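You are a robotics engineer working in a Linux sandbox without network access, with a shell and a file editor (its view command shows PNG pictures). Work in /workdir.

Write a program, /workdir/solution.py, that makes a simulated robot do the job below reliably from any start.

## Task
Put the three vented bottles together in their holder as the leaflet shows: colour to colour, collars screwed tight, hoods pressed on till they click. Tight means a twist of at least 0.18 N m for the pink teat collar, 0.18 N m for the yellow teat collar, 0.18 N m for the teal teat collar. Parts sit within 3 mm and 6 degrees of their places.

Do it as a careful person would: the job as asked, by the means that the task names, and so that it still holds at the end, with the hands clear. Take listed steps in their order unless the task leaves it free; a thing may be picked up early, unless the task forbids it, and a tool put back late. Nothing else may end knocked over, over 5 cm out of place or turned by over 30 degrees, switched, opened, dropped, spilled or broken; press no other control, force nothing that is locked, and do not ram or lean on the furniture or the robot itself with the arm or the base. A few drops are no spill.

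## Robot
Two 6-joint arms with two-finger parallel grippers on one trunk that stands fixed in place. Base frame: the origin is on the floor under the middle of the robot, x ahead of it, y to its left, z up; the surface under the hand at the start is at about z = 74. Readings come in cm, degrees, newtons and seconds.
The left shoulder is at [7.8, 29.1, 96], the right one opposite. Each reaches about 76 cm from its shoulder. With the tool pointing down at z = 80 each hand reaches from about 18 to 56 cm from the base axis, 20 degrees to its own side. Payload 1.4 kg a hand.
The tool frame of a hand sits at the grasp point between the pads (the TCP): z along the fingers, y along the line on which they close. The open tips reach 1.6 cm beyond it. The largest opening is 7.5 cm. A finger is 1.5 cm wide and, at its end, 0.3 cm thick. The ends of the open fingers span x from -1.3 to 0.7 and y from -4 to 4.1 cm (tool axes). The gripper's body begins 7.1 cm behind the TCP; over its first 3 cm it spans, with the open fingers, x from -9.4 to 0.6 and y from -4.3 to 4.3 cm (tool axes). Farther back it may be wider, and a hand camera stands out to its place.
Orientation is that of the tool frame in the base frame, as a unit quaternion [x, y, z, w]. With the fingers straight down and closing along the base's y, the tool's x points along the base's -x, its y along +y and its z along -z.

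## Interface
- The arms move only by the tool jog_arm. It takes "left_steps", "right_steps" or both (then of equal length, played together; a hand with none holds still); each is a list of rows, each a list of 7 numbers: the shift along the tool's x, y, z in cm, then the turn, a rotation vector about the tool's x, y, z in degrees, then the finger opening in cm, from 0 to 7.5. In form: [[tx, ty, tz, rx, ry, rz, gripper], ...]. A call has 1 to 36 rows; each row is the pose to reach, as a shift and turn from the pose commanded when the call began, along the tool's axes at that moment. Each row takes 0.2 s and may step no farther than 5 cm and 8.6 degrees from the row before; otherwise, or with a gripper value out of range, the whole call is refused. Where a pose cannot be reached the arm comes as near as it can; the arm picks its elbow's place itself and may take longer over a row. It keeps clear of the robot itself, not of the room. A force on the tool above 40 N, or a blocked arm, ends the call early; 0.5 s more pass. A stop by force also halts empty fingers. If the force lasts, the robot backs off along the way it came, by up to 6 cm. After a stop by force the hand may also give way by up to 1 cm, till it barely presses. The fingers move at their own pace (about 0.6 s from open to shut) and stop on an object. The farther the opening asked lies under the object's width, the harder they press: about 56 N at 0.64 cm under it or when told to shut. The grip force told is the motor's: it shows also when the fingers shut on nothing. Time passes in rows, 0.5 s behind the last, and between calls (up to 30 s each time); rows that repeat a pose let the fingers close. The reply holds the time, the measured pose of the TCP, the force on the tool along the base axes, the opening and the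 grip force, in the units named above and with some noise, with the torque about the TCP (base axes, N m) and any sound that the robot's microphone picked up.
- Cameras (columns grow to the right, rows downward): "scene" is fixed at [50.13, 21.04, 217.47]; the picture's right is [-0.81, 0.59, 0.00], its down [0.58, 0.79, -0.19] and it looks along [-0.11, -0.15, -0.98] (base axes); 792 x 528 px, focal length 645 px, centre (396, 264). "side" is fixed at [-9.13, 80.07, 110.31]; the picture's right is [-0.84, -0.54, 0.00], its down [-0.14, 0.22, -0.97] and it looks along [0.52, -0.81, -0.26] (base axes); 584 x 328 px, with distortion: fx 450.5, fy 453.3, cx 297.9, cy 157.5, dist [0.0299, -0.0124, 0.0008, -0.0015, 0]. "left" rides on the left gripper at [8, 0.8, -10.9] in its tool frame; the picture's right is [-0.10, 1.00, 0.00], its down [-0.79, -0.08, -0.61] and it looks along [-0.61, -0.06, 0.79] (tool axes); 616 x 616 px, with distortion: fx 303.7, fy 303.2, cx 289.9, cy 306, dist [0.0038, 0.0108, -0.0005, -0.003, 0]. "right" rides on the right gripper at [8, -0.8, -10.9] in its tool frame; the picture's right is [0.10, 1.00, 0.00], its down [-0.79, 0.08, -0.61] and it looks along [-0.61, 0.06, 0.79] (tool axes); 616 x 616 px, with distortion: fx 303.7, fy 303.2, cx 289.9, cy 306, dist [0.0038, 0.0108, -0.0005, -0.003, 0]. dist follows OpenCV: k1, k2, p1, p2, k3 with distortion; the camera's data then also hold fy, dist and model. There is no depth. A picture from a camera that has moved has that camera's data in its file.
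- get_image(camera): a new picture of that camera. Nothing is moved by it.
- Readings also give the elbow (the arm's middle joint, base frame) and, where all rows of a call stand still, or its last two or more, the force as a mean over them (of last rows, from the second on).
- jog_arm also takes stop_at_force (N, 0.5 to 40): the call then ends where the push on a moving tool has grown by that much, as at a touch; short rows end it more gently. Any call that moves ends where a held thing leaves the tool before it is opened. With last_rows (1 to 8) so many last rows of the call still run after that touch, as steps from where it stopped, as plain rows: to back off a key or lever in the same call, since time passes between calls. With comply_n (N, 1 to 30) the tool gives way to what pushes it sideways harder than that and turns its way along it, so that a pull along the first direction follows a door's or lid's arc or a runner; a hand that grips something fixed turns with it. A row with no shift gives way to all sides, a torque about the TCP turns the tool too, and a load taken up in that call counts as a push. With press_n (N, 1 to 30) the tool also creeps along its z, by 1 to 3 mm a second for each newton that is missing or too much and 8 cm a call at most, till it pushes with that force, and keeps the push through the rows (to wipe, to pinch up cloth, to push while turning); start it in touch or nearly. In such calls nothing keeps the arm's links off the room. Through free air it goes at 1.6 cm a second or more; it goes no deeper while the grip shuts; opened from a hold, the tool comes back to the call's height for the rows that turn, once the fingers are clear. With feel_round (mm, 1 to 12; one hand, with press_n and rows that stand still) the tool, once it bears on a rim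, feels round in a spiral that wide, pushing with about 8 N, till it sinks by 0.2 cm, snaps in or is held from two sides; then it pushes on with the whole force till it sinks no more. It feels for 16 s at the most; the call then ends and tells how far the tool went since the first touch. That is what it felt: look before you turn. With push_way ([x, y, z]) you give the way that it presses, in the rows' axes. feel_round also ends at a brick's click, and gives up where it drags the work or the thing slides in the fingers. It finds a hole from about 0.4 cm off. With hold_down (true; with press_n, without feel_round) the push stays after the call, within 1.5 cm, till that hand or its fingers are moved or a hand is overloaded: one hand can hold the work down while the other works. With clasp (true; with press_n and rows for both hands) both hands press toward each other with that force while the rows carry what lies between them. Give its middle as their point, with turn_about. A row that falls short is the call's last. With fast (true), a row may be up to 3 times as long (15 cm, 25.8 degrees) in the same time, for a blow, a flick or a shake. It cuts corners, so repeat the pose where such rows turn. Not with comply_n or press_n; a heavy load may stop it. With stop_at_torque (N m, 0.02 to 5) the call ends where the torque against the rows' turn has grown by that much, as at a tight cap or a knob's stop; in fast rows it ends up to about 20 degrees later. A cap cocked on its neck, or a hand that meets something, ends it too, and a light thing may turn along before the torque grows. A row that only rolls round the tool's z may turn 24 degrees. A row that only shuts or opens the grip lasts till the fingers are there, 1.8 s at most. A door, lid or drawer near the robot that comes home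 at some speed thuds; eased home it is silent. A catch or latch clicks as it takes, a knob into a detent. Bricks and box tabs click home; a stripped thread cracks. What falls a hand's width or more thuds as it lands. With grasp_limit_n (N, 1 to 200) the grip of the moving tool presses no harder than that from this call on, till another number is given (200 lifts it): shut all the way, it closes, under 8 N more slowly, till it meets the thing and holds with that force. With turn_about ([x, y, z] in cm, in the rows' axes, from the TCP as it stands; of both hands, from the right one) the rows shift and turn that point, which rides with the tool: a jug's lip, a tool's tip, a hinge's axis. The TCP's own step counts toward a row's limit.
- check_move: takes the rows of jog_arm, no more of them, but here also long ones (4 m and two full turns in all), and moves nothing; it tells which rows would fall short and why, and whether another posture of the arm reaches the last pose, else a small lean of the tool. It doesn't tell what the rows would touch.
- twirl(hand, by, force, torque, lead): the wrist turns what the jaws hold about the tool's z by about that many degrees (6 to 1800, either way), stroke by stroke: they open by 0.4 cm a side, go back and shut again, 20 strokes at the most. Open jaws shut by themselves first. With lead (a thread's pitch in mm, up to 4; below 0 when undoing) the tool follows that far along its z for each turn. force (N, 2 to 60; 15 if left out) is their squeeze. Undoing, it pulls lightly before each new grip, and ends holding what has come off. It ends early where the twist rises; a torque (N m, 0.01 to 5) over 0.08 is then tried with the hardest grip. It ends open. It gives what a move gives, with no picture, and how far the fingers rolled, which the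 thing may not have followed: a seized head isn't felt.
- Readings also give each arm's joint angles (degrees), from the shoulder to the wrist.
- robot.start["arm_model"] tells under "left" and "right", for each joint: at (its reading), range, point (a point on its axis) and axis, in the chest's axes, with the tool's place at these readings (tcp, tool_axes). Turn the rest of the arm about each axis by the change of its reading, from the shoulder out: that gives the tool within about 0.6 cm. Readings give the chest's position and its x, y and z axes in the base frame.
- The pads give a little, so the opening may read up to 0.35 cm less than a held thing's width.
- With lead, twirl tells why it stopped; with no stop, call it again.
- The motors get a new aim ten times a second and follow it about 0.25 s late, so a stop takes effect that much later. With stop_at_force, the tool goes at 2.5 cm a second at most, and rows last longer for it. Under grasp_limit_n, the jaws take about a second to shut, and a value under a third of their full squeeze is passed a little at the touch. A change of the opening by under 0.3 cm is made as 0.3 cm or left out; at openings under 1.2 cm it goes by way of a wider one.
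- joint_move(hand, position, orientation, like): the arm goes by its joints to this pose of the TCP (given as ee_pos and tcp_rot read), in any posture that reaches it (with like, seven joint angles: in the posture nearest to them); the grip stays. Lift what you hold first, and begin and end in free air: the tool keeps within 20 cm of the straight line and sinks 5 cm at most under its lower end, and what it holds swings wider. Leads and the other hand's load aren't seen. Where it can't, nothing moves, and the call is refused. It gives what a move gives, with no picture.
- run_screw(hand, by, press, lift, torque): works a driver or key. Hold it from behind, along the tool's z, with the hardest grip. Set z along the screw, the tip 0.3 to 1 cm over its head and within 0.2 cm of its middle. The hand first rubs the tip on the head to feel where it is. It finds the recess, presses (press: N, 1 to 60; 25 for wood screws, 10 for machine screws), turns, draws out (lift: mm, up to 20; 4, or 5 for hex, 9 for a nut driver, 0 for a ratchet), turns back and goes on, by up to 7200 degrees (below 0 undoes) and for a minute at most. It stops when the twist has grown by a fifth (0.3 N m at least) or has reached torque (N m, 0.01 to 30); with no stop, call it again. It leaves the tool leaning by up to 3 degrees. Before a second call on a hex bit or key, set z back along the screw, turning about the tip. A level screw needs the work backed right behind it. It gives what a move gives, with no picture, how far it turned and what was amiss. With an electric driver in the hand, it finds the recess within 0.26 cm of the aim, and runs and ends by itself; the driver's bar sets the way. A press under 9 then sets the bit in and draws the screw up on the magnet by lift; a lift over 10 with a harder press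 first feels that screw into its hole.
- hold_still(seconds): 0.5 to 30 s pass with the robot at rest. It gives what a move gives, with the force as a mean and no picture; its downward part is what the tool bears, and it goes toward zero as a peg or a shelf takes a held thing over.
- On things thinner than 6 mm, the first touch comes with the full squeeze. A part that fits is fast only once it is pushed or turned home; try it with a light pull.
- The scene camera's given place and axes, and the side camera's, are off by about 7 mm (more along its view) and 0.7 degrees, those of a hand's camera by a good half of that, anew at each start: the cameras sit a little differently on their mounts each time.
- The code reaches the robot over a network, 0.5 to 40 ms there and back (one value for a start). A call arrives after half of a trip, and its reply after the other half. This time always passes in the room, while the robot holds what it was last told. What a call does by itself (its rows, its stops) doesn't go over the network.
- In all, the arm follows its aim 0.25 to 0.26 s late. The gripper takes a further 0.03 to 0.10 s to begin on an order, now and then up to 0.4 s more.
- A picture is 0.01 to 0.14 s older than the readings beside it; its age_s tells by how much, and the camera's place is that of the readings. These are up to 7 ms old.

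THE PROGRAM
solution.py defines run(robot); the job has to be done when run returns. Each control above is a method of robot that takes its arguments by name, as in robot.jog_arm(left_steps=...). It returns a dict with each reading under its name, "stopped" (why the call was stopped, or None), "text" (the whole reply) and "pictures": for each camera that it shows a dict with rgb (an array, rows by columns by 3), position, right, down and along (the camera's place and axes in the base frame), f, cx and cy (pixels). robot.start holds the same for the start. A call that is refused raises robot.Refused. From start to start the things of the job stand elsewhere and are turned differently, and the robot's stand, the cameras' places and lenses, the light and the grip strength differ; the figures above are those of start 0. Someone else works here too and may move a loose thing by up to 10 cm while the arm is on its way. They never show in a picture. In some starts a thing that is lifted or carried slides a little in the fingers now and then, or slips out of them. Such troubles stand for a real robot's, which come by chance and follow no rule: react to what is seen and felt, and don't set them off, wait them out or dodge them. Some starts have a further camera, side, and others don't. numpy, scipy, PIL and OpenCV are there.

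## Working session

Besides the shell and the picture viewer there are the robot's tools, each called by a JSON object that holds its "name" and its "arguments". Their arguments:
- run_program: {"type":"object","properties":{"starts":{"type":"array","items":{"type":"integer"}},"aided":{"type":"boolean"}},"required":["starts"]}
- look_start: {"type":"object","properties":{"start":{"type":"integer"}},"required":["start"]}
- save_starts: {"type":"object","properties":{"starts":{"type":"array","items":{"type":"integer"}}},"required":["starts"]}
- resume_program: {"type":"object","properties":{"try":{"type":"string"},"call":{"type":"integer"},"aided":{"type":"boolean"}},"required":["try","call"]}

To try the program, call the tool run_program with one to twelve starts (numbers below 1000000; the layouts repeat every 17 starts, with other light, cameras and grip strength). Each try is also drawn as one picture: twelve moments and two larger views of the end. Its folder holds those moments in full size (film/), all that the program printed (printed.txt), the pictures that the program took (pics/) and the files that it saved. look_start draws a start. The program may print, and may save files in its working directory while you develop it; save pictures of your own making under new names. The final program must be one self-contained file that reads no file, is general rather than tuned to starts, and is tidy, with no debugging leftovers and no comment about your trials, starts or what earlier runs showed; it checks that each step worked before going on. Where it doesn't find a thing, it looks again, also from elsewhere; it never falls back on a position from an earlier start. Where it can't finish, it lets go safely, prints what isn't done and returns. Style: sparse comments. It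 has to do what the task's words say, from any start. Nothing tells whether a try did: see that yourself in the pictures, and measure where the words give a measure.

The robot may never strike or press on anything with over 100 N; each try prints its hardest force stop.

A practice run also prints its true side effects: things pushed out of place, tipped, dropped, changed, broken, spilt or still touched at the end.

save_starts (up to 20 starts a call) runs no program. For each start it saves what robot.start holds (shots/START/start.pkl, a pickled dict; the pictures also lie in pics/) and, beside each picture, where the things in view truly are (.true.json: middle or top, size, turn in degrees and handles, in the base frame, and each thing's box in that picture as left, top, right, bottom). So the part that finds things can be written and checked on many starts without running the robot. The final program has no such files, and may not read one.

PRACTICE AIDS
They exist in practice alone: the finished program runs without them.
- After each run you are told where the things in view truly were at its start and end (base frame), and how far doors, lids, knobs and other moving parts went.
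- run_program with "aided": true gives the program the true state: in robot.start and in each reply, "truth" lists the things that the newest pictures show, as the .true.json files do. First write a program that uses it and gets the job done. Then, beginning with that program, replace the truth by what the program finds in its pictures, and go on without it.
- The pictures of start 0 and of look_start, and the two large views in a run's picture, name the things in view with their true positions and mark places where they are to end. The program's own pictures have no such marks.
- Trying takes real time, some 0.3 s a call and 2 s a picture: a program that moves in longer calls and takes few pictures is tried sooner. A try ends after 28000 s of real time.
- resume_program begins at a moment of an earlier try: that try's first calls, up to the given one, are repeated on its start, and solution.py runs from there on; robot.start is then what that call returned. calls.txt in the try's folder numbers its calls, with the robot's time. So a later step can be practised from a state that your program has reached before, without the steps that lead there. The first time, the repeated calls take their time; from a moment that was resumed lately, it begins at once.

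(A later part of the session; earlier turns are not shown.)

```bash
cd /workdir/dev; cat p1_geom.py p4_arm.py p5_rig.py
```

```text
"""Assembles three vented baby bottles in their holder: bottles, vent tubes, collars, hoods."""
import copy
import itertools
from typing import NamedTuple

import cv2
import numpy as np
from scipy.ndimage import gaussian_filter1d
from scipy.optimize import least_squares
from scipy.spatial.transform import Rotation

TABLE = 74.0
COLOURS = ("pink", "yellow", "teal")
UP = np.array([0.0, 0.0, 1.0])
OPEN = 7.5


class Trouble(Exception):
    """A step did not work out."""


def rot(vector):
    return cv2.Rodrigues(np.radians(np.asarray(vector, float)))[0]


def rotvec(matrix):
    return Rotation.from_matrix(matrix).as_rotvec(degrees=True)


def unit(vector):
    return vector / np.linalg.norm(vector, axis=-1, keepdims=True)


def wrap(angle):
    return (angle + 180.0) % 360.0 - 180.0


def bearing(vector):
    return float(np.degrees(np.arctan2(vector[1], vector[0])))


def attitude(heading, lean):
    """Tool pointing down with level jaws, its tip leaning towards the heading."""
    return rot([0, 0, heading]) @ rot([0, -lean, 0]) @ np.diag([-1.0, 1.0, -1.0])


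def heading_of(axes):
    return bearing(axes[:, 1]) - 90.0


def upright(axis):
    """The smallest turn that takes the vertical to this axis."""
    return rot(unit(np.array([-axis[1], axis[0] + 1e-12, 0])) * tilt_of(axis))


def tilt_of(axis):
    return float(np.degrees(np.arccos(np.clip(axis[2], -1, 1))))


# ---------------------------------------------------------------- the arms

JOINTS = [0, 1, 3, 4, 5, 6]
PIVOT = np.array([40.0, 0.0, 80.0])
# Joint zeros, shift and turn of the arm's foot, sag of the three lifting joints, camera mount.
ERROR_SPREAD = np.array([2, 2.5, 2.5, 5, 3, 3] + [2.5, 2.5, 1.5, 1.5, 1.5, 2.5] + [0.6] * 3 + [0.06] * 3 + [0.15] * 3)
STIFFNESS = np.array([80, 80, 80, 10, 10, 10.0])
FINGER_BACK = np.array([[0.6, 0.32], [0, 0.42], [-0.6, 0.52], [-1.2, 0.61], [-2, 0.9], [-5, 2.11]])


def finger_outline(width):
    """Outer front edge and inner rear edge of each finger, in the tool frame."""
    outline = []
    for side in (-1, 1):
        def outer(z):
            return np.stack([0.62 - 0.016 * z, side * (width / 2 + np.interp(-z, -FINGER_BACK[:, 0], FINGER_BACK[:, 1])), z], 1)

        def inner(z):
            return np.stack([np.interp(-z, [-0.3, 0.5, 3.5], [-1.41, -2.18, -4.71]), side * (width / 2 - 0.056 - 0.05 * z), z], 1)

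        for edge, z, out in ((outer, np.linspace(0.5, -4.9, 28), side), (inner, np.linspace(0.2, -3.4, 20), -side)):
            outline.append((edge(z), edge(z - 0.05) - edge(z + 0.05), np.tile([0, out, 0], (len(z), 1)), "finger"))
    return outline


class Arm:
    """Kinematics of one arm, as its motors tell them and as they truly are."""

    def __init__(self, name, start):
        model, chest = start["arm_model"][name], np.array(start["chest position"])
        self.name = name
        self.side = 1 if name == "left" else -1
        self.zero = np.array(model["at"], float)[JOINTS]
        self.limits = np.array(model["range"], float)[JOINTS]
        self.points = np.array(model["point"], float)[JOINTS] + chest
        self.directions = unit(np.array(model["axis"], float)[JOINTS])
        self.tip = np.array(model["tcp"]) + chest
        self.tip_axes = Rotation.from_matrix(np.array(model["tool_axes"]).T).as_matrix()
        self.error = np.zeros(len(ERROR_SPREAD))
        self.width = OPEN
        self.held = self.hold = None
        self.parked = self.adrift = False
        self.update(start)
        self.aim = self.goal = self.joints
        self.drag, self.sag, self.trim = np.zeros((3, 6))
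        self.friction = np.array([0.22, 0.78, 0.58, 0.43, 0.45, 0.44])
        view = View(start["pictures"][name])
        position, axes = self.chain(self.joints)[:2]
        self.mount = axes.T @ (view.position - position), axes.T @ view.axes
        self.given_mount = self.mount

    def update(self, reply):
        self.read = (np.array(reply[self.name + "_ee_pos"], float),
                     Rotation.from_quat(reply[self.name + "_tcp_rot"]).as_matrix())
        angles = np.array(reply[self.name + "_joint angles"], float)[JOINTS]
        position, _, points, directions = self.chain(angles)
        slopes = np.radians(np.cross(directions, position - points).T)
        self.joints = angles + slopes.T @ np.linalg.solve(slopes @ slopes.T + 0.04 * np.eye(3), self.read[0] - position)
        self.opening = float(reply[self.name + "_width"])
        self.squeeze = float(reply[self.name + "_grasp_force"])
        self.force = np.array(reply[self.name + "_ft_force"], float)
        self.torque = np.array(reply[self.name + "_wrist_torque"], float)
        if self.held:
            position, axes = self.tool()
            self.held.foot, self.held.axis = position + axes @ self.hold[0], axes @ self.hold[1]

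    def learn(self, steps):
        """Adapts the friction and sag of the joints to where a free move, ending in these steps, came to rest."""
        lag = np.clip(self.goal - self.joints, -1, 1) * (steps * self.drag > 1.5) * (np.abs(self.drag) > 0.99)
        self.friction = np.clip(self.friction + 0.12 * lag * self.drag, 0.1, 2.5)
        self.sag = self.sag + 0.08 * lag

    def take(self, part, foot, axis):
        """Notes that this part, now at this pose, rides with the tool."""
        position, axes = self.tool()
        self.held, self.hold = part, (axes.T @ (foot - position), axes.T @ axis)
        part.foot, part.axis = foot, axis

    def carrying(self, foot, heading):
        """The tool pose that stands the held part upright on this point."""
        axes = attitude(heading, 25)
        axes = upright(axes @ self.hold[1]).T @ axes
        return foot - axes @ self.hold[0], axes

    def chain(self, joints):
        axes, shift, points, directions = np.eye(3), np.zeros(3), [], []
        for point, direction, angle in zip(self.points, self.directions, joints - self.zero):
            points.append(axes @ point + shift)
            directions.append(axes @ direction)
            axes = axes @ rot(direction * angle)
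            shift = points[-1] - axes @ point
        return axes @ self.tip + shift, axes @ self.tip_axes, np.array(points), np.array(directions)

    def true_chain(self, joints, error=None):
        error = self.error if error is None else error
        upper, fore, hand = np.radians(np.cumsum(joints[1:4]))
        loads = np.array([np.sin(upper) + np.sin(fore), np.sin(fore), np.sin(hand)])
        position, axes, points, directions = self.chain(joints + error[:6] + np.r_[0, error[12:15] * loads, 0, 0])
        turn = rot(error[9:12])
        shift = PIVOT - turn @ PIVOT + error[6:9]
        return turn @ position + shift, turn @ axes, points @ turn.T + shift, directions @ turn.T

    def give(self, joints, push):
        """How far the joints yield, in degrees, when the fingertips push with this force."""
        position, axes, points, directions = self.true_chain(joints)
        return np.degrees(np.cross(directions, position + axes[:, 2] - points) @ push / 100 / STIFFNESS)

    def tool(self, joints=None, error=None):
        return self.true_chain(self.joints if joints is None else joints, error)[:2]

    def camera(self, joints=None, error=None):
        error = self.error if error is None else error
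        position, axes = self.tool(joints, error)
        return position + axes @ (self.mount[0] + error[15:18]), axes @ rot(error[18:21]) @ self.mount[1]

    def finger(self, side):
        """One finger as convex sets of corners, in the tool frame."""
        tip = [[0.65, -0.1, 1.7], [-0.7, -0.1, 1.7], [0.65, 0.35, 1.7], [-1.5, -0.1, 0.3], [-2.5, -0.1, -1.2],
               [0.7, 0.65, -1.2]]
        root = [[0.7, 0.65, -1.2], [-1.5, -0.1, 0.3], [-7, -0.1, -6.3], [0.75, -0.1, -7], [0.75, 2.45, -7],
                [0.7, 2.45, -5.6]]
        return [(np.array(shape) + [0, self.opening / 2, 0]) * [1, side, 1] for shape in (tip, root)]

    def mark(self, view):
        """Gives a picture of this hand its true pose, and masks what the gripper hides."""
        body = np.array(list(itertools.product([0.8], (-6.5, 6.5), (-6.3, -11))))
        view.hide([view.project(shape, *self.mount) for shape in [body] + self.finger(-1) + self.finger(1)], 2)
        view.position, view.axes = self.camera()

    def screen(self, view):
        """Masks what this hand hides of its load in the other hand's picture."""
        position, axes = self.tool()
        body = np.array(list(itertools.product((-9.4, 0.8), (-4.5, 4.5), (-7, -14))))
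        shapes = [body] + self.finger(np.sign((view.position - position) @ axes[:, 1]))
        view.hide([view.project(shape @ axes.T + position) for shape in shapes], 3)

    def azimuth(self, position):
        return bearing(position - self.points[0])

    def distance(self, position):
        return np.linalg.norm((position - self.points[0])[:2])

    def solve(self, position, axes, guess=None, margin=3.0):
        """Joint readings at which the tool truly has this pose, or None."""
        if guess is None:
            azimuth = self.azimuth(position)
            guess = [-self.side * azimuth, 25, 90, 65 - tilt_of(-axes[:, 2]), 90,
                     self.side * wrap(heading_of(axes) - azimuth)]
        joints = np.array(guess, float)
        for _ in range(30):
            at, facing, points, directions = self.true_chain(joints)
            miss = np.r_[position - at, 20 * cv2.Rodrigues(axes @ facing.T)[0].ravel()]
            if np.abs(miss).max() < 0.003:
                free = min((joints - self.limits[:, 0]).min(), (self.limits[:, 1] - joints).min())
                return joints if free > margin and joints[2] > 25 else None
            slopes = np.vstack([np.cross(directions, at - points).T, 20 * directions.T])
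            step = np.degrees(np.linalg.solve(slopes.T @ slopes + 0.3 * np.eye(6), slopes.T @ miss))
            joints += step * min(1, 25 / np.abs(step).max())
            joints[2] = max(joints[2], 15)
        return None

    def fit_mount(self, views):
        """Finds how the camera sits on the hand from the open fingers in its pictures."""
        blend = View({"rgb": np.mean([view.rgb for view in views], 0), "position": self.given_mount[0],
                      **dict(zip(("right", "down", "along"), self.given_mount[1].T)),
                      "f": views[0].focal[0], "fy": views[0].focal[1], "dist": views[0].dist,
                      "cx": views[0].centre[0], "cy": views[0].centre[1]})
        level = np.log(cv2.GaussianBlur(2.5 * blend.rgb.max(2) - 1.5 * blend.rgb.min(2), (0, 0), 0.7) + 20)
        blend.maps["finger"] = -level
        outline = finger_outline(OPEN)
        points, outward = (np.concatenate([part[k] for part in outline]) for k in (0, 2))
        rise = cv2.Sobel(cv2.GaussianBlur(level, (0, 0), 2), -1, 1, 0)
        shifts = np.stack(np.meshgrid(*[np.arange(-1.3, 1.31, 0.13)] * 3), -1).reshape(-1, 3)
        scores = (blend.sample(rise, blend.project(points[None] - shifts[:, None])) * outward[:, 1]).sum(1)

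        def pose(x):
            return blend.position + x[:3], rot(x[3:]) @ blend.axes

        x, _, matched, _ = fit_outline(blend, lambda x: outline, lambda x, p: blend.project(p, *pose(x)),
                                       np.r_[shifts[scores.argmax()], 0, 0, 0], [0.5] * 3 + [0.25] * 3, (5, 3, 2, 2))
        if matched < 0.5:
            raise Trouble(f"the {self.name} camera does not show its fingers clearly")
        self.mount = pose(x)

    def fit_error(self, sights, middle):
        """Fits the arm's errors to camera poses measured on the holder; returns each sight's misfit."""
        play = np.diag([0.06] * 3 + [0.12] * 3) ** 2
        scales = [np.linalg.inv(np.linalg.cholesky(4 * cover + play)) for *_, cover in sights]

        def misfit(scaled):
            rows = []
            for (joints, position, axes, _), scale in zip(sights, scales):
                at, facing = self.camera(joints, scaled * ERROR_SPREAD)
                turn = axes @ facing.T
                rows.append(scale @ np.r_[position - middle - turn @ (at - middle), rotvec(turn)])
            return np.r_[np.ravel(rows), scaled]

        result = least_squares(misfit, self.error / ERROR_SPREAD, max_nfev=8)
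        self.error = result.x * ERROR_SPREAD
        return np.linalg.norm(result.fun[:-len(ERROR_SPREAD)].reshape(-1, 6), axis=1)


# ---------------------------------------------------------------- moving and looking

class Rig:
    def __init__(self, robot):
        self.robot = robot
        self.left, self.right = Arm("left", robot.start), Arm("right", robot.start)
        self.arms = (self.left, self.right)
        self.holder = None
        self.heard = ""

    def call(self, tool, **arguments):
        reply = getattr(self.robot, tool)(**arguments)
        for arm in self.arms:
            arm.update(reply)
        self.heard += " ".join(line for line in reply["text"].splitlines() if "heard" in line)
        return reply

    def rows(self, arm, aims):
        origin, facing = arm.chain(arm.aim)[:2]
        poses = [arm.chain(aim)[:2] for aim in aims]
        return [[*map(float, facing.T @ (at - origin)), *map(float, rotvec(facing.T @ axes)), float(arm.width)]
                for at, axes in poses]

    def play(self, arm, goals, pushes=0.0):
        """Moves through joint angles, leading each joint by its friction and by what it yields to a push."""
        aims, last = [], arm.aim
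        arm.parked = False
        for goal, push in zip(goals, np.broadcast_to(pushes, len(goals))):
            arm.drag, arm.goal = np.clip(arm.drag + (goal - arm.goal) / 0.25, -1, 1), goal
            aim = goal + arm.drag * arm.friction + arm.sag + arm.trim + arm.give(goal, -push * UP)
            (p0, r0), (p1, r1) = arm.chain(last)[:2], arm.chain(aim)[:2]
            count = int(max(np.linalg.norm(p1 - p0) / 4.8, np.linalg.norm(rotvec(r0.T @ r1)) / 8.3)) + 1
            aims += [last + (aim - last) * k / count for k in range(1, count + 1)]
            last = aim
        for first in range(0, len(aims), 36):
            chunk = aims[first:first + 36]
            reply = self.call("jog_arm", **{arm.name + "_steps": self.rows(arm, chunk)})
            arm.aim = chunk[-1]
            if reply["stopped"] or "out of reach" in reply["text"]:
                arm.aim = arm.goal = arm.joints
                arm.adrift = True
                raise Trouble(f"the {arm.name} hand stopped short: {reply['stopped'] or 'out of reach'}")
        if arm.held and arm.opening < arm.held.kind.width / 2:
            raise Trouble(f"the {arm.held} has slipped out")

    def settle(self, arm, position, axes, tolerance=0.1):
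        """Comes down on a pose, and again until friction lets the tool rest close to it."""
        goal, high = arm.solve(position, axes, margin=0.5), arm.solve(position + 0.3 * UP, axes, margin=0.5)
        if goal is None or high is None:
            raise Trouble(f"the {arm.name} hand cannot reach {np.round(position)}")
        back = np.where(goal - high < -0.03, -1, 1) * np.clip(5 * np.abs(goal - high), 0.8, 4)
        for _ in range(5):
            self.play(arm, [goal - back * share for share in (1, 1, 0.6, 0.25, 0, 0)])
            note('      settle', arm.tool()[0] - position, arm.trim)  #D
            if np.linalg.norm((arm.tool()[0] - position) * [1, 1, 0.4]) < tolerance:
                break
            arm.trim = arm.trim + 0.6 * np.clip(goal - arm.joints, -1, 1)

    def resync(self, arm, position, axes):
        """Goes to a nearby pose in free air by a call that needs no knowledge of the present command."""
        goal = arm.solve(position, axes, arm.joints, margin=0.5)
        at, facing = arm.chain(goal)[:2]
        self.call("joint_move", hand=arm.name, position=at.tolist(), like=np.insert(goal, 2, 0).tolist(),
                  orientation=Rotation.from_matrix(facing).as_quat().tolist())
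        arm.aim = arm.goal = goal
        arm.drag, arm.adrift = np.zeros(6), False

    def route(self, arm, start, position, axes, step=3.5, turn=6.5):
        """Joint angles along a way that swings round the shoulder from these joint angles to a pose."""
        goal = arm.solve(position, axes, margin=0.5)
        if goal is None:
            raise Trouble(f"the {arm.name} hand cannot reach {np.round(position)}")
        ends, tilts = [], []
        for at, facing in (arm.tool(start), (position, axes)):
            azimuth = arm.azimuth(at)
            heading = azimuth + wrap(heading_of(facing) - azimuth)
            ends.append(np.array([azimuth, arm.distance(at), at[2], heading]))
            tilts.append(rot([0, 0, -heading]) @ facing)
        change, tilt = ends[1] - ends[0], rotvec(tilts[1] @ tilts[0].T)
        length = np.linalg.norm([np.radians(change[0]) * max(ends[0][1], ends[1][1]), *change[1:3]])
        count = int(1.25 * max(length / step, np.hypot(change[3], np.linalg.norm(tilt)) / turn)) + 1
        path, joints = [], start
        for k in range(1, count):
            share = k / count - 0.25 * np.sin(2 * np.pi * k / count) / (2 * np.pi)
            azimuth, radius, height, heading = ends[0] + share * change
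            at = np.r_[arm.points[0][:2] + radius * rot([0, 0, azimuth])[:2, 0], height]
            found = arm.solve(at, rot([0, 0, heading]) @ rot(share * tilt) @ tilts[0], joints, margin=0.5)
            joints = joints + (goal - joints) / (count - k + 1) if found is None else found
            path.append(joints)
        return path + [goal]

    def follow(self, arm, path):
        """A long move through free air."""
        steps = path[-1] - ([arm.goal] + path)[-min(4, len(path) + 1)]
        arm.trim = np.zeros(6)
        self.play(arm, path + path[-1:])
        arm.learn(steps)

    def move(self, arm, position, axes):
        self.follow(arm, self.route(arm, arm.goal, np.asarray(position, float), axes))

    def creep(self, arm, position, axes, step=1.0, push=0.0):
        """A short, slow move that may end in a downward push."""
        path = self.route(arm, arm.goal, position, axes, step, 3 * step)
        self.play(arm, path + path[-1:] * 2, [0] * len(path) + [push] * 2)

    def rise(self, arm, height, step=1.5):
        """Goes straight up, as far as the arm can."""
        position, axes = arm.tool(arm.goal)
        for lift in np.arange(height, 0, -0.5):
            if arm.solve(position + lift * UP, axes, arm.goal, margin=0.5) is not None:
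                return self.creep(arm, position + lift * UP, axes, step)

    def grip(self, arm, width, force=200):
        arm.width = width
        self.call("jog_arm", **{arm.name + "_steps": [[0, 0, 0, 0, 0, 0, float(width)]] * 2}, grasp_limit_n=force)

    def look(self, arm):
        view = View(self.robot.get_image(camera=arm.name)["pictures"][arm.name])
        arm.mark(view)
        return view

    def overview(self):
        return View(self.robot.get_image(camera="scene")["pictures"]["scene"])

    def viewpoint(self, arm, target, height, offset, lean, angle):
        """A tool pose at this height from which the camera sees the target at this angle beyond the tool's z."""
        heading = arm.azimuth(target) + offset
        axes = attitude(heading, lean)
        lens = axes @ arm.mount[0]
        back = (height + lens[2] - target[2]) * np.tan(np.radians(lean + angle))
        position = np.r_[target[:2] - back * rot([0, 0, heading])[:2, 0] - lens[:2], height]
        return position, axes

    def calibrate(self, arm):
        """Learns the arm's errors from views of the holder in varied postures."""
        middle = on_holder(self.holder, [0, 0, 0])
        shots = []
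        for height, offset, lean, angle in ((97, 0, 12, 22), (93, 0, 30, 10), (92, 45, 22, 15), (92, 75, 8, 18),
                                            (90, 0, 12, 20), (92, -75, 8, 18), (92, -45, 22, 15), (90, 0, 42, 12),
                                            (96, 0, 22, 22)):
            for extra in (0, 6, 12):
                position, axes = self.viewpoint(arm, middle, height, offset, lean + extra, angle)
                if arm.solve(position, axes, margin=7) is not None:
                    self.move(arm, position, axes)
                    shots.append((self.look(arm), arm.joints))
                    break
        arm.fit_mount([view for view, _ in shots])
        sights, misfits = [], []
        for view, joints in shots + shots:
            view.position, view.axes = arm.camera(joints)
            seen = camera_from_holder(view, self.holder, 3 if sights else 11)
            if seen:
                sights = [sight for sight in sights if sight[0] is not joints] + [(joints, *seen)]
                misfits = arm.fit_error(sights, middle)
        note(arm.name, 'calibration', len(shots), misfits, arm.error, arm.mount[0] - arm.given_mount[0])  #D
        return len(misfits) >= 5 and np.median(misfits) < 4 and misfits.max() < 10
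```

```bash
cd /workdir/dev; cat p2_view.py p3_holder.py p6_parts.py; cat dbg.py main.py
```

```text
# ---------------------------------------------------------------- pictures

def ramp(value, low, high):
    return np.clip((value - low) / (high - low), 0, 1)


class View:
    """One picture, with its colour maps and the pose of its camera."""

    def __init__(self, picture):
        self.rgb = cv2.GaussianBlur(picture["rgb"].astype(np.float32), (0, 0), 0.6)
        self.size = np.array(self.rgb.shape[1::-1])
        self.position = np.array(picture["position"], float)
        axes = np.array([picture["right"], picture["down"], picture["along"]], float).T
        self.axes = Rotation.from_matrix(axes).as_matrix()
        self.focal = np.array([picture["f"], picture.get("fy", picture["f"])], float)
        self.centre = np.array([picture["cx"], picture["cy"]], float)
        self.dist = np.array(picture.get("dist", [0] * 5), float)
        self.hidden = np.zeros(self.rgb.shape[:2], np.float32)
        hsv = cv2.cvtColor(cv2.GaussianBlur(self.rgb, (0, 0), 0.7) / 255, cv2.COLOR_RGB2HSV)
        hue, sat, val = hsv[..., 0], hsv[..., 1], hsv[..., 2]
        red = wrap(hue)
        lit = ramp(val, 0.06, 0.12)
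        yellowness = (np.minimum(red, 50) - 30) / 10 + (sat - 0.6) / 0.2
        self.maps = {
            "pink": ramp(red, -50, -40) * ramp(red, 14, 6) * ramp(sat, 0.16, 0.28) * lit,
            "yellow": ramp(yellowness, 1.0, 1.6) * ramp(red, 30, 34) * ramp(red, 70, 60) * lit,
            "teal": ramp(hue, 110, 140) * ramp(hue, 192, 186) * ramp(sat, 0.2, 0.35) * lit,
            "blue": ramp(hue, 184, 192) * ramp(hue, 235, 225) * ramp(sat, 0.2, 0.35) * lit,
            "pale": ramp(sat, 0.45, 0.33) * ramp(val, 0.2, 0.3),
            "wood": ramp(red, 12, 18) * ramp(red, 46, 42) * ramp(sat, 0.25, 0.35),
        }

    def project(self, points, position=None, axes=None):
        local = (points - (self.position if position is None else position)) @ (self.axes if axes is None else axes)
        depth = np.maximum(local[..., 2], 0.5)
        x, y = np.clip(local[..., 0] / depth, -3, 3), np.clip(local[..., 1] / depth, -3, 3)
        r, (k1, k2, p1, p2, k3) = x * x + y * y, self.dist
        gain = 1 + r * (k1 + r * (k2 + r * k3))
        bent = np.stack([x * gain + 2 * p1 * x * y + p2 * (r + 2 * x * x),
                         y * gain + p1 * (r + 2 * y * y) + 2 * p2 * x * y], -1)
        return bent * self.focal + self.centre

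    def ground(self, pixel, height):
        """Where the ray through a pixel comes down to this height, or None."""
        ray = self.axes @ np.r_[(pixel - self.centre) / self.focal, 1]
        return self.position + ray * (height - self.position[2]) / ray[2] if unit(ray)[2] < -0.2 else None

    def sample(self, image, pixels):
        grid = pixels.reshape(-1, pixels.shape[-2], 2).astype(np.float32)
        values = cv2.remap(image, grid, None, cv2.INTER_LINEAR, borderMode=cv2.BORDER_REPLICATE)
        return values.reshape(pixels.shape[:-1] + image.shape[2:])

    def visible(self, pixels):
        inside = ((pixels > 3) & (pixels < self.size - 4)).all(-1)
        return inside & (self.sample(self.hidden, pixels) < 0.01)

    def hide(self, shapes, margin):
        """Masks the convex hulls of these sets of pixels, with a margin."""
        mask = np.zeros_like(self.hidden)
        for pixels in shapes:
            cv2.fillConvexPoly(mask, cv2.convexHull(np.round(8 * pixels).astype(np.int32)), 1, shift=3)
        self.hidden = np.maximum(self.hidden, cv2.dilate(mask, np.ones((2 * margin + 1,) * 2)))

    def edges(self, pixels, normals, colour, reach):
        """Offset along each outward normal to where the colour ends, and the strength of that edge."""
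        steps = np.arange(-reach - 2.5, reach + 2.51, 0.25)
        line = pixels[:, None] + steps[None, :, None] * normals[:, None]
        slope = np.linalg.norm(gaussian_filter1d(self.sample(self.rgb, line), 2.5, axis=1, order=1), axis=2) * 4
        score = slope[:, 10:-10]
        if colour:
            share = self.sample(self.maps[colour], line)
            score = score * np.clip(share[:, :-20] - share[:, 20:], 0, 1) ** 0.5
        steps = steps[10:-10]
        best = (score * np.exp(-0.5 * (steps / reach) ** 2)).argmax(1)
        rows = np.arange(len(best))
        for _ in range(4):
            near = np.clip(best[:, None] + [0, -1, 1], 0, len(steps) - 1)
            best = near[rows, slope[rows[:, None], near + 10].argmax(1)]
        before, peak, after = (slope[rows, best + 10 + k] for k in (-1, 0, 1))
        fine = np.clip(0.5 * (before - after) / np.minimum(before - 2 * peak + after, -1e-6), -0.5, 0.5)
        strength = np.where((best > 0) & (best < len(steps) - 1), score[rows, best], 0)
        return steps[best] + 0.25 * fine, strength


def circle(radius, height, angles):
    return np.stack([radius * np.cos(angles), radius * np.sin(angles), np.full(len(angles), height)], -1)


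def fit_outline(view, outline, place, start, spread, reaches):
    """Fits the pose parameters of a model to the edges in a picture.

    outline(x) lists (points, tangents, outward directions, colour) in the model's frame, and
    place(x, points) gives their pixels. Returns the parameters, their covariance, the share of
    the visible outline that lies on edges, and the share that is visible.
    """
    x, spread = np.array(start, float), np.array(spread, float)
    information, matched, shown = np.diag(spread ** -2), 0.0, 0.0
    for reach in reaches:
        points, targets, normals, found, seen = [], [], [], [], []
        for where, tangent, outward, colour in outline(x):
            pixels = place(x, where)
            along = place(x, where + 0.01 * tangent) - pixels
            normal = unit(along[:, ::-1] * [1, -1] + 1e-12)
            normal *= np.where(((place(x, where + 0.01 * outward) - pixels) * normal).sum(1) < 0, -1, 1)[:, None]
            colour = None if colour == "pale" and reach < 3.5 else colour
            offset, strength = view.edges(pixels, normal, colour, reach)
            target = pixels + offset[:, None] * normal
            clear = view.visible(pixels) & view.visible(target)
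            points.append(where)
            targets.append(target)
            normals.append(normal)
            seen.append(clear)
            found.append(clear & (strength > 3) & (colour is not None or reach < 5))
        points, targets, normals, found, seen = map(np.concatenate, (points, targets, normals, found, seen))
        if found.sum() < 10:
            return x, np.diag(spread ** 2), 0.0, seen.mean()
        points, targets, normals = points[found], targets[found], normals[found]

        def misfit(trial):
            return ((place(trial, points) - targets) * normals).sum(1)

        slopes = np.stack([(misfit(x + 1e-3 * step) - misfit(x)) / 1e-3 for step in np.eye(len(x))], 1)
        for _ in range(6):
            miss = misfit(x)
            weight = 1 / (1 + (miss / max(0.5, reach / 4)) ** 2) / max(1.0, reach / 3) ** 2
            information = slopes.T @ (slopes * weight[:, None]) + np.diag(spread ** -2)
            x = x - np.linalg.solve(information, slopes.T @ (weight * miss) + (x - start) / spread ** 2)
        matched, shown = (np.abs(misfit(x)) < 1.2).sum() / seen.sum(), seen.mean()
    return x, np.linalg.inv(information), matched, shown


# ---------------------------------------------------------------- the holder

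HOLDER_TOP = TABLE + 3.7
HOLE_AT = dict(zip(COLOURS, (-8.0, 0.0, 8.0)))
RING = (2.82, 3.43)


def holder_outline():
    angles = np.radians(np.arange(0, 360, 6))
    radial, tangent = circle(1, 0, angles), circle(1, 0, angles + np.pi / 2)
    outline = [(circle(radius, 0, angles) + [at, 0, 0], tangent, side * radial, colour)
               for colour, at in HOLE_AT.items() for radius, side in zip(RING, (-1, 1))]
    for half, along, across, count in ((11.5, [1, 0, 0], [0, 4.0, 0], 30), (3.5, [0, 1, 0], [12.0, 0, 0], 12)):
        run = np.linspace(-half, half, count)[:, None] * along
        for side in (-1, 1):
            out = np.tile(side * np.array(across), (count, 1))
            outline.append((run + out, np.tile(along, (count, 1)), out, None))
    return outline


HOLDER_OUTLINE = holder_outline()


def on_holder(holder, points):
    """Base coordinates of points given from the middle of the holder's top; holder is (x, y, yaw)."""
    return np.asarray(points, float) @ rot([0, 0, holder[2]]).T + [holder[0], holder[1], HOLDER_TOP]


def fit_holder(view, guess, reaches, needed):
    """Refines the holder's pose; the quality suffers if less than the needed share of it is in sight."""
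    holder, _, matched, shown = fit_outline(view, lambda x: HOLDER_OUTLINE, lambda x, p: view.project(on_holder(x, p)),
                                            guess, [3, 3, 15], reaches)
    return holder, matched * min(1, shown / needed)


def find_holder(view):
    """Looks for the three coloured rings in a row, anywhere on the table."""
    cell = 0.25
    xs, ys = np.arange(15, 75, cell), np.arange(-40, 40, cell)
    grid = np.stack([*np.meshgrid(xs, ys, indexing="ij"), np.full((len(xs), len(ys)), HOLDER_TOP)], -1)
    pixels = view.project(grid)
    radius = np.hypot(*np.mgrid[-18:19, -18:19]) * cell
    ring, beside = np.abs(radius - 3.1) < 0.35, (np.abs(radius - 4.1) < 0.3) | (np.abs(radius - 2.0) < 0.3)
    kernel = (ring / ring.sum() - beside / beside.sum()).astype(np.float32)
    rings = {c: cv2.dilate(cv2.filter2D(view.sample(view.maps[c], pixels), -1, kernel), np.ones((3, 3)))
             for c in COLOURS}
    trials = []
    for yaw in range(-180, 180, 2):
        total = 0
        for colour, at in HOLE_AT.items():
            shift = np.round(-at / cell * rot([0, 0, yaw])[:2, 0]).astype(int)
            total = total + np.sqrt(np.maximum(np.roll(rings[colour], shift, (0, 1)), 0))
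        i, j = np.unravel_index(total.argmax(), total.shape)
        trials.append((total[i, j], xs[i], ys[j], yaw))
    holder, quality = fit_holder(view, max(trials)[1:], (4, 3, 2), 0.4)
    return holder if quality > 0.45 else None


def camera_from_holder(view, holder, slack):
    """The camera's true pose from the holder's outline; slack is how far off its aim may be, in degrees."""
    angles = np.radians(np.arange(0, 360, 12))
    rings = {c: on_holder(holder, circle(3.12, 0, angles) + [at, 0, 0]) for c, at in HOLE_AT.items()}
    soft = {c: cv2.GaussianBlur(view.maps[c], (0, 0), 1.5) - cv2.GaussianBlur(view.maps[c], (0, 0), 8) for c in COLOURS}
    aims = [[a, b, 0] for a in np.arange(-slack, slack + 0.1, 0.6) for b in np.arange(-slack, slack + 0.1, 0.6)]
    scores = [sum(view.sample(soft[c], view.project(rings[c], axes=view.axes @ rot(aim))).sum() for c in COLOURS)
              for aim in aims]
    aimed = view.axes @ rot(aims[int(np.argmax(scores))])
    middle = on_holder(holder, [0, 0, 0])

    def pose(x):
        return middle + rot(x[3:]) @ (view.position - middle) + x[:3], rot(x[3:]) @ aimed

    x, cover, matched, shown = fit_outline(view, lambda x: HOLDER_OUTLINE,
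                                           lambda x, p: view.project(on_holder(holder, p), *pose(x)),
                                           np.zeros(6), [3, 3, 3, 8, 8, 8], (14, 10, 7, 4, 3, 2, 2))
    return (*pose(x), cover) if matched > 0.6 and shown > 0.55 else None



# ---------------------------------------------------------------- the parts

class Kind(NamedTuple):
    profile: list  # (radius, height, paint from here on); "own" stands for the part's own colour
    rest: float  # height of its foot where it waits
    seat: float  # height of its foot once it is set in place
    rim: float  # height of what its foot has to pass over on the way there
    poise: float  # height of its foot for the last lining up
    play: float  # how far off it may be then
    pinch: float  # where it is gripped, above its foot
    opening: float
    squeeze: float
    width: float  # what the jaws read on it


BOTTLE = Kind([(0, 0, "pale"), (2.18, 0, "pale"), (2.4, 0.3, "pale"), (2.42, 5.6, "own"), (2.42, 7.8, "pale"),
               (2.39, 8.05, "pale"), (1.77, 8.8, "pale"), (1.77, 10.38, "pale"), (0, 10.38, "pale")],
              TABLE, TABLE + 1.1, HOLDER_TOP, HOLDER_TOP + 1, 0.14, 6.4, OPEN, 25, 4.6)
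VENT = Kind([(0, 0, "own"), (0.36, 0, "own"), (0.36, 6.0, "own"), (1.2, 7.6, "own"), (1.2, 8.48, "own"),
             (1.71, 8.48, "own"), (1.71, 8.67, "own"), (0.9, 8.67, "own"), (0.9, 10.04, "own"), (0, 10.04, "own")],
            TABLE + 1.2, TABLE + 3.0, TABLE + 11.5, TABLE + 12.5, 0.25, 9.55, 3.6, 18, 1.66)
COLLAR = Kind([(0, 0, "own"), (2.24, 0, "own"), (2.24, 1.35, "own"), (1.93, 1.45, "own"), (1.92, 2.0, "own"),
               (1.44, 2.0, "pale"), (1.49, 2.53, "pale"), (1.34, 3.08, "pale"), (0.86, 3.78, "pale"),
               (0.53, 4.22, "pale"), (0.59, 4.74, "pale"), (0.35, 5.15, "pale"), (0, 5.15, "pale")],
              TABLE, TABLE + 10.85, TABLE + 13.1, TABLE + 12.2, 0.08, 1.0, 7.0, 30, 4.35)
HOOD = Kind([(0, 0, "own"), (2.24, 0, "own"), (2.18, 2.43, "own"), (1.8, 4.2, "own"), (1.33, 4.6, "own"),
             (0, 4.6, "own")],
            TABLE, TABLE + 11.7, TABLE + 15.5, TABLE + 16.5, 0.18, 1.6, 7.0, 25, 4.25)
KINDS = {"bottle": BOTTLE, "vent": VENT, "collar": COLLAR, "hood": HOOD}
STAND_TOP = TABLE + 9.7


class Part:
    def __init__(self, name, colour):
        self.name, self.colour = name, colour
        self.paint = "blue" if name == "vent" else colour
        self.profile = self.kind.profile
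        self.foot, self.axis, self.home = None, UP, None
        self.placed = self.fast = False
        self.turned = self.sunk = 0.0

    def __str__(self):
        return f"vent for the {self.colour} bottle" if self.kind is VENT else f"{self.colour} {self.name}"

    @property
    def kind(self):
        return KINDS[self.name]

    @property
    def radius(self):
        return max(corner[0] for corner in self.profile)

    @property
    def height(self):
        return self.profile[-1][1]

    def point(self, height):
        return self.foot + height * self.axis

    def at(self, foot, axis=UP):
        other = copy.copy(self)
        other.foot, other.axis = np.array(foot, float), axis
        return other

    def topped(self, top):
        """This part and another one that sits on it, as one turned body."""
        lift, shown = (top.foot - self.foot) @ self.axis, top.profile[5 if top.kind is VENT else 1:]
        added = [(radius, height + lift, top.paint if paint == "own" and top.kind is VENT else paint)
                 for radius, height, paint in shown]
        kept = [corner for corner in self.profile if corner[1] < added[0][1] - 0.03]
        ledge = [(kept[-1][0], added[0][1], kept[-1][2])] if kept[-1][0] != added[0][0] else []
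        whole = copy.copy(self)
        whole.profile = kept + ledge + added
        return whole


def contour(profile, colour, eye, gap=0.15):
    """The edges that a turned part shows to an eye, in the part's frame, in the form fit_outline takes."""
    shape = np.array([corner[:2] for corner in profile], float)
< truncated lines 292-313 >
...normal, span) in enumerate(zip(steps, normals, spans)):
        count = int(np.linalg.norm(step) / gap)
        if 0 < span < np.pi and count:
            run = np.tile(shape[k] + (np.arange(count)[:, None] + 0.5) / count * step, (2, 1))
            add(*run.T, np.repeat([span, -span], count), step, normal, paints[k])
        if k:
            if steps[k - 1, 0] * step[1] - steps[k - 1, 1] * step[0] > 0:
                paint = paints[k] if span > spans[k - 1] else paints[k - 1]
                arc(k, *sorted(spans[k - 1:k + 1]), normal + normals[k - 1], paint)
            if paints[k] != paints[k - 1]:
                paint, outward = (paints[k], -steps[k - 1]) if paints[k - 1] == "pale" else (paints[k - 1], step)
                arc(k, 0, min(spans[k - 1:k + 1]), outward, paint)
    outline = []
    for paint in sorted(set(paints)):
        group = [edge[:3] for edge in edges if edge[3] == paint]
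        if group:
            points, tangents, outward = map(np.concatenate, zip(*group))
            rays = points[:, None] + unit(eye - points)[:, None] * np.arange(0.2, 7, 0.2)[:, None]
            inside = np.hypot(rays[..., 0], rays[..., 1]) < np.interp(rays[..., 2], shape[:, 1], shape[:, 0]) - 0.04
            clear = ~inside.any(1)
            if clear.any():
                outline.append((points[clear], tangents[clear], outward[clear], paint))
    return outline


def slices(view, part, lowest=0.0):
    """The part as convex patches of the picture, the farthest first, each with its paint."""
    angles, axes = np.radians(np.arange(0, 360, 20)), upright(part.axis)
    profile = part.profile
    rings = view.project(np.array([circle(radius, height, angles) for radius, height, _ in profile]) @ axes.T + part.foot)
    patches = [(cv2.convexHull(np.round(8 * rings[k:k + 2]).astype(np.int32).reshape(-1, 2)), profile[k][2])
               for k in range(len(profile) - 1)
               if profile[k + 1][1] > profile[k][1] and part.point(profile[k + 1][1])[2] > lowest]
    return patches if (view.position - part.point(part.height / 2)) @ part.axis > 0 else patches[::-1]


def painted(view, part, lowest=0.0):
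    """Rows and columns of the pixels in which the part shows its own colour."""
    patches = slices(view, part, lowest) or slices(view, part)
    corners = np.concatenate([patch for patch, _ in patches]).reshape(-1, 2) // 8
    low, high = np.clip(corners.min(0), 0, view.size - 1), np.clip(corners.max(0) + 2, 1, view.size)
    canvas = np.zeros(np.maximum(high - low, 1)[::-1], np.uint8)
    for patch, paint in patches:
        cv2.fillConvexPoly(canvas, patch - 8 * low.astype(np.int32), int(paint == "own"), shift=3)
    rows, columns = np.nonzero(canvas)
    clear = view.hidden[rows + low[1], columns + low[0]] == 0
    return rows[clear] + low[1], columns[clear] + low[0]


def behind(view, parts):
    """The same picture, with all that these parts hide masked out."""
    view = copy.copy(view)
    view.hide([patch / 8 for part in parts if (part.point(part.height / 2) - view.position) @ view.axes[:, 2] > 6
               for patch, _ in slices(view, part)], 2)
    return view


def fit_part(view, part, spread, doubt, frame=np.eye(3), lowest=0.0, pivot=None, coloured=True):
    """Refines a part's pose by shifts along the frame's axes and turns about its first two.

    Edges below the lowest height are left out. Returns the moved part and how well its edges and, if asked, its
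    colour match, from 0 to 1.
    """
    pivot = part.point(part.kind.pinch) if pivot is None else pivot
    facing = upright(part.axis)

    def pose(x):
        turn = rot(frame[:, :2] @ x[3:])
        return pivot + frame @ x[:3] + turn @ (part.foot - pivot), turn @ facing

    def outline(x):
        foot, axes = pose(x)
        edges = contour(part.profile, part.paint, axes.T @ (view.position - foot))
        keeps = [edge[0] @ axes[2] + foot[2] > lowest for edge in edges]
        return [(*(array[keep] for array in edge[:3]), edge[3]) for edge, keep in zip(edges, keeps) if keep.any()]

    def place(x, points):
        foot, axes = pose(x)
        return view.project(points @ axes.T + foot)

    x, _, matched, shown = fit_outline(view, outline, place, np.zeros(5), spread, reaches_for(view, pivot, doubt))
    foot, axes = pose(x)
    moved = part.at(foot, axes[:, 2])
    patch = view.maps[part.paint][painted(view, moved, lowest)]
    filled = 1.0 if not coloured else patch.mean() if len(patch) > 10 else 0.0
    return moved, matched * min(1, shown / 0.35) * min(1, filled / 0.6)


def blobs(view, paint):
    """Patches of one colour, as the rows and columns of their pixels."""
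    mask = ((view.maps[paint] > 0.5) & (view.hidden == 0)).astype(np.uint8)
    count, labels, stats, _ = cv2.connectedComponentsWithStats(cv2.morphologyEx(mask, cv2.MORPH_CLOSE, np.ones((3, 3))))
    return [np.nonzero(labels == k) for k in range(1, count) if stats[k, cv2.CC_STAT_AREA] >= 25]


def overlap(first, second):
    common = len(np.intersect1d(first[0] * 4096 + first[1], second[0] * 4096 + second[1], assume_unique=True))
    return common / (len(first[0]) + len(second[0]) - common)


def cover(view, part, blob, lowest):
    """Slides a part sideways until its colour covers a blob; returns it and how far the two overlap."""
    def spot(pixels):
        return view.ground(np.array([pixels[1].mean(), pixels[0].mean()]), part.point(part.kind.pinch)[2])

    target = spot(blob)
    if target is None or not (10 < target[0] < 78 and abs(target[1]) < 62):
        return part, 0.0
    part = part.at(target - part.axis * part.kind.pinch, part.axis)
    for _ in range(3):
        pixels = painted(view, part, lowest)
        at = spot(pixels) if 0.25 < len(pixels[0]) / len(blob[0]) < 5 else None
        if at is None:
            return part, 0.0
        part = part.at(part.foot + target - at, part.axis)
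    return part, overlap(painted(view, part, lowest), blob)


def reaches_for(view, point, doubt):
    """How far to look for edges, in pixels, in each round of a fit that starts this many cm off."""
    scale = view.focal[0] / np.linalg.norm(point - view.position)
    return np.maximum(doubt * scale * np.array([1, 0.7, 0.4, 0.2, 0, 0]), 2)


def explain(view, part, blob):
    """The part, waiting upright where it best accounts for a blob, and the quality of that match."""
    lowest = STAND_TOP + 0.05 if part.kind is VENT else 0.0
    guess, share = cover(view, part.at([0, 0, part.kind.rest]), blob, lowest)
    if share < 0.2:
        return guess, 0.0
    fitted, quality = fit_part(view, guess, [2, 2, 0.1, 0.5, 0.5], 0.9, lowest=lowest)
    return fitted, quality * min(1, overlap(painted(view, fitted, lowest), blob) / 0.75)


# ---------------------------------------------------------------- keeping clear

def hand_balls(arm, width, laden=False):
    """The hand and what it holds as balls (x, y, z, radius) in the tool frame."""
    balls = [[x, side * (width / 2 + out), z, radius] for side in (-1, 1) for z, xs, out, radius in (
        (1.0, [0], 0.15, 0.5), (-0.5, [0, -1.5], 0.2, 0.6), (-2, [0, -1.5, -2.8], 0.35, 0.7),
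        (-3.6, [-0.2, -2, -4], 0.7, 0.9), (-5.8, [-0.6, -3, -5.5, -8], 1.1, 1.3)) for x in xs]
    balls += [[x, y, -8, 1.5] for x in (-0.8, -4.4, -8) for y in (-3, 0, 3)]
    balls += [[-4.4, 0, z, 3.3] for z in (-11, -14, -17)] + [[-4.4, 0, -21, 5]]
    balls += [[8.6, 0.8 * arm.side, -11.7, 2], [5.5, 0, -12.5, 1.3], [2.5, 0, -13, 1.3]]
    if laden and arm.held:
        foot, axis = arm.hold
        size = min(arm.held.radius, arm.held.height / 2)
        balls += [[*(foot + height * axis), size] for height in np.linspace(size - 0.5, arm.held.height - size, 4)]
    return np.array(balls)


def arm_balls(arm):
    """The whole arm where it stands, as balls in the base frame."""
    position, axes, points, _ = arm.true_chain(arm.joints)
    balls = hand_balls(arm, arm.opening, True)
    links = np.concatenate([np.linspace(points[k], points[k + 1], 8) for k in (1, 2, 3)])
    return np.r_[np.c_[balls[:, :3] @ axes.T + position, balls[:, 3]], np.c_[links, np.full(len(links), 4.5)]]


def trunk_gap(arm, joints):
    """How far the hand stays from the zone round the trunk that the robot will not enter, by its own reckoning."""
    position, axes = arm.chain(joints)[:2]
    balls = hand_balls(arm, OPEN)
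    return (box_gap(balls[:, :3] @ axes.T + position, [0, 0, 60], [16.5, 44, 26]) - balls[:, 3]).min()


def pinching(point, axes, offset=0.0):
    """The tool pose that has this point between the ends of the pads, or is offset from there away from the trunk."""
    return point - axes[:, 2] + offset * axes[0, 1] * axes[:, 1], axes


def box_gap(points, middle, half):
    return np.linalg.norm(np.maximum(np.abs(points - middle) - half, 0), axis=-1)


def cylinder_gap(points, foot, axis, radius, height):
    along = (points - foot) @ axis
    radial = np.linalg.norm(points - foot - along[..., None] * axis, axis=-1)
    return np.hypot(np.maximum(radial - radius, 0), np.maximum(np.abs(along - height / 2) - height / 2, 0))


import pickle, time, traceback, base64, zlib
np.set_printoptions(precision=2, suppress=True, linewidth=220)
LOG = []
STATE = None
FIRST = 0
NOTES = None
def note(*a):
    print(f'[{len(LOG)+FIRST}]', *[round(float(v),2) if isinstance(v,(float,np.floating)) else str(v).replace('np.float64','') for v in a], file=NOTES, flush=True)
def snapshot(rig):
    return pickle.dumps({k: v for k, v in rig.__dict__.items() if k not in ('robot', 'heard')})
class Spy:
    def __init__(s, robot):
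        s.robot = robot; s.start = robot.start; s.Refused = robot.Refused; s.rig=None
        s.T = {}; s.V = []; s.take(robot.start); s.marks = {}
    def take(s, r):
        for t in r.get('truth', []): s.T[t['name']] = dict(t, at=len(LOG))
        if r['pictures']: s.V = r.get('truth', [])
    def __getattr__(s, name):
        def f(**kw):
            r = getattr(s.robot, name)(**kw)
            s.take(r)
            lite = {k: v for k, v in r.items() if k != 'pictures'}
            lite['pictures'] = {c: {k: v for k, v in p.items() if k != 'rgb'} for c, p in r['pictures'].items()}
            st = None if s.rig is None else {a.name: dict(aim=a.aim.copy(), joints=a.joints.copy(), error=a.error.copy(), mount=a.mount, opening=a.opening) for a in s.rig.arms}
            if st: st['holder'] = s.rig.holder; st['rig'] = snapshot(s.rig) if name == 'get_image' else None
            LOG.append((name, kw, lite, st))
            ex = [l for l in r['text'].split('\n') if not l.startswith(('left_','right_','chest','time','left joints','right joints','taken','every row','stops so far'))]
            if ex and name != 'check_move': note(name, *ex)
            return r
        return f
    def true(s, name):
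        return [t for n, t in s.T.items() if name in n]
    def tell(s, *names):
        for n in names:
            for t in s.true(n): note('   TRUE', t['name'], t['centre'], 'yaw', t['yaw'], 'tilt', t['tilt'], t['foot_top_z'], '' if t['at'] == len(LOG) - 1 else 'OLD')
    def mark(s, tag):
        s.marks[tag] = (len(LOG) + FIRST, snapshot(s.rig)); note('MARK', tag)
def dump(spy):
    pickle.dump(dict(start=START, log=LOG, holder=spy.rig.holder, marks=spy.marks, first=FIRST), open('log.pkl', 'wb'))
def show(arm, tag=''):
    p, R = arm.tool()
    note(tag, arm.name, 'p', p, 'qerr', arm.joints - arm.aim, 'F', arm.force, 'T', arm.torque, 'w', arm.opening, arm.squeeze)
class _U(pickle.Unpickler):
    def find_class(s, m, n):
        return globals()[n] if n in ('Arm', 'Part') else super().find_class(m, n)
class _P(pickle.Pickler):
    pass
def snapshot(rig):
    def plain(v):
        if type(v).__name__ in ('Arm', 'Part'): return ('__obj__', type(v).__name__, id(v), plain({k: x for k, x in v.__dict__.items() if k != 'sights'}))
        if isinstance(v, dict): return {k: plain(x) for k, x in v.items()}
        if isinstance(v, (list, tuple)): return type(v)(plain(x) for x in v)
        return v
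    return pickle.dumps(plain({k: v for k, v in rig.__dict__.items() if k not in ('robot', 'heard', 'prepare', 'explore')}))
def restore(data):
    seen = {}
    def make(v):
        if isinstance(v, tuple) and len(v) == 4 and isinstance(v[0], str) and v[0] == '__obj__':
            if v[2] not in seen:
                o = seen[v[2]] = object.__new__(globals()[v[1]]); o.__dict__.update(make(v[3]))
            return seen[v[2]]
        if isinstance(v, dict): return {k: make(x) for k, x in v.items()}
        if isinstance(v, (list, tuple)): return type(v)(make(x) for x in v)
        return v
    return make(pickle.loads(data))
def run(robot):
    global START, SPY, NOTES
    NOTES = open('notes.txt', 'w')
    SPY = spy = Spy(robot); START = dict(robot.start)
    if STATE:
        rig = object.__new__(RIG); rig.__dict__.update(restore(zlib.decompress(base64.b64decode(STATE)))); rig.robot = spy; rig.heard = ''
        START = None
    else: rig = RIG(spy)
    spy.rig = rig
    try: experiment(rig, spy)
    except Exception: print(traceback.format_exc()[-700:]); note(traceback.format_exc())
    finally: dump(spy)
RIG = globals().get('Job', Rig)

NAMES = {'bottle': '%s vented bottle', 'collar': '%s teat collar', 'hood': '%s bottle hood', 'vent': 'vent tube%.0s'}
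def truth_of(part):
    c = [t for t in SPY.V if t['name'] == NAMES[part.name] % part.colour]
    return min(c, key=lambda t: np.linalg.norm(part.point(part.height / 2) - t['centre'])) if c and part.foot is not None else None
def off(part, seat=None):
    t = truth_of(part)
    if not t: return ''
    h = SPY.true('holder')[0]
    if seat is not None:
        b = [x for x in SPY.V if x['name'] == NAMES['bottle'] % part.colour]
        ref = b[0]['centre'][:2] if b and part.name != 'bottle' else on_holder([*h['centre'][:2], h['yaw']], [HOLE_AT[part.colour], 0, 0])[:2]
        return f"TRUE miss {np.array(t['centre'][:2]) - ref} tilt {t['tilt']} foot {t['foot_top_z'][0]}"
    g = SPY.rig.holder
    p = on_holder([*h['centre'][:2], h['yaw']], (part.point(part.height / 2) - on_holder(g, [0, 0, 0])) @ rot([0, 0, g[2]]))
    return f"ERR {p - t['centre']} tilt {t['tilt']}"
def turns(collar):
    if not SPY.T: return ''
    SPY.get_image(camera='scene' if not SIDE else 'side')
    c, b = [SPY.true(NAMES[n] % collar.colour)[0] for n in ('collar', 'bottle')]
    return f"TRUE rel {wrap(c['yaw'] - b['yaw'])} bottle {b['yaw']} {b['centre']} tilt {b['tilt']} dz {c['centre'][2] - b['centre'][2]:.1f} age {len(LOG) - 1 - c['at']} {len(LOG) - 1 - b['at']}"
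SIDE = False
def mark(tag): SPY.mark(tag)

def inspect(part):
    note('TROUBLE', traceback.format_exc().splitlines()[-1])
    SPY.get_image(camera='scene')
    for t in SPY.V:
        if t['name'] == NAMES[part.name] % part.colour: note('   TRUE', t['name'], t['centre'], 'yaw', t['yaw'], 'tilt', t['tilt'], t['foot_top_z'])
    for a in SPY.rig.arms: show(a)
def experiment(g, spy):
    if STATE:
        g.prepare = g.explore = lambda: None
    g.perform()
```

```bash
cd /workdir; cat runs/025_start55/printed.txt; sed -n 395,430p runs/025_start55/calls.txt | cut -c1-260; grep -n "watch" runs/026_start55/notes.txt
```

```text
A step went wrong: the left hand stopped short: out of reach.
A step went wrong: the left hand stopped short: out of reach.
A step went wrong: the left hand stopped short: out of reach.
A step went wrong: the teal bottle cannot be brought to its place as it is held.
A step went wrong: the left hand stopped short: out of reach.
A step went wrong: the teal bottle cannot be brought to its place as it is held.
A step went wrong: the left hand stopped short: out of reach.
A step went wrong: the teal bottle cannot be brought to its place as it is held.
A step went wrong: the left hand stopped short: out of reach.
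A step went wrong: the teal bottle cannot be brought to its place as it is held.
Not done: the teal bottle is not in its place; the teal hood is not in its place.
395 812.8 s jog_arm
396 818.6 s jog_arm
397 824.6 s jog_arm
398 824.6 s get_image
399 826.7 s jog_arm
400 828.7 s jog_arm
401 830.6 s jog_arm
402 831.8 s jog_arm
403 832.9 s jog_arm
404 834.1 s jog_arm
405 835.2 s jog_arm
406 837.2 s jog_arm
407 843.2 s jog_arm
408 846.8 s jog_arm
409 846.8 s get_image
410 852.2 s jog_arm
411 853.2 s jog_arm
412 853.9 s joint_move
413 855.5 s jog_arm
414 856.4 s jog_arm
415 857.6 s jog_arm
416 864.0 s jog_arm
417 870.0 s jog_arm
418 870.0 s get_image
419 876.5 s jog_arm
420 876.6 s get_image
421 882.0 s jog_arm
422 882.9 s jog_arm
423 883.7 s joint_move
424 885.2 s jog_arm
425 886.2 s jog_arm
426 887.3 s jog_arm
427 893.7 s jog_arm
428 899.5 s jog_arm
429 899.5 s get_image
430 906.1 s jog_arm
57:[52]    watch right [ 44.22 -21.15  94.  ] 68.4 45.0 vs -18.3 0.66
82:[74]    watch right [ 37.16 -12.37  94.  ] 57.46 45.0 vs -24.64 0.28
108:[97]    watch right [35.28 -6.75 94.  ] 66.08 45.0 vs -20.17 0.19
133:[118]    watch right [ 45.1  -18.81 100.5 ] 68.67 45.0 vs -18.05 0.91
164:[140]    watch right [ 40.77 -11.61 100.5 ] 67.64 45.0 vs -14.5 0.73
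196:[162]    watch right [ 36.39  -4.57 100.5 ] 65.99 45.0 vs -19.92 0.44
228:[185]    watch left [ 29.94  15.67 102.1 ] -29.41 45.0 vs 57.07 0.27
285:[244]    watch right [35.44 -6.56 94.  ] 66.1 45.0 vs -19.05 0.2
320:[272]    watch left [ 33.33   7.49 102.1 ] -24.08 45.0 vs 78.49 0.59
371:[329]    watch right [ 37.34 -12.21  94.  ] 57.49 45.0 vs -23.93 0.3
406:[358]    watch left [ 37.71   1.48 102.1 ] -27.5 45.0 vs 79.29 0.81
455:[416]    watch left [53.33 11.65 94.  ] -97.88 45.0 vs -30.73 2.38
487:[442]    watch left [ 28.23  10.73 104.5 ] -9.52 45.0 vs 86.4 0.48
537:[483]    watch left [ 33.21   7.47 104.5 ] -24.22 45.0 vs 88.01 1.18
591:[527]    watch left [ 37.83   1.34 104.5 ] -27.55 45.0 vs 59.31 0.31
```

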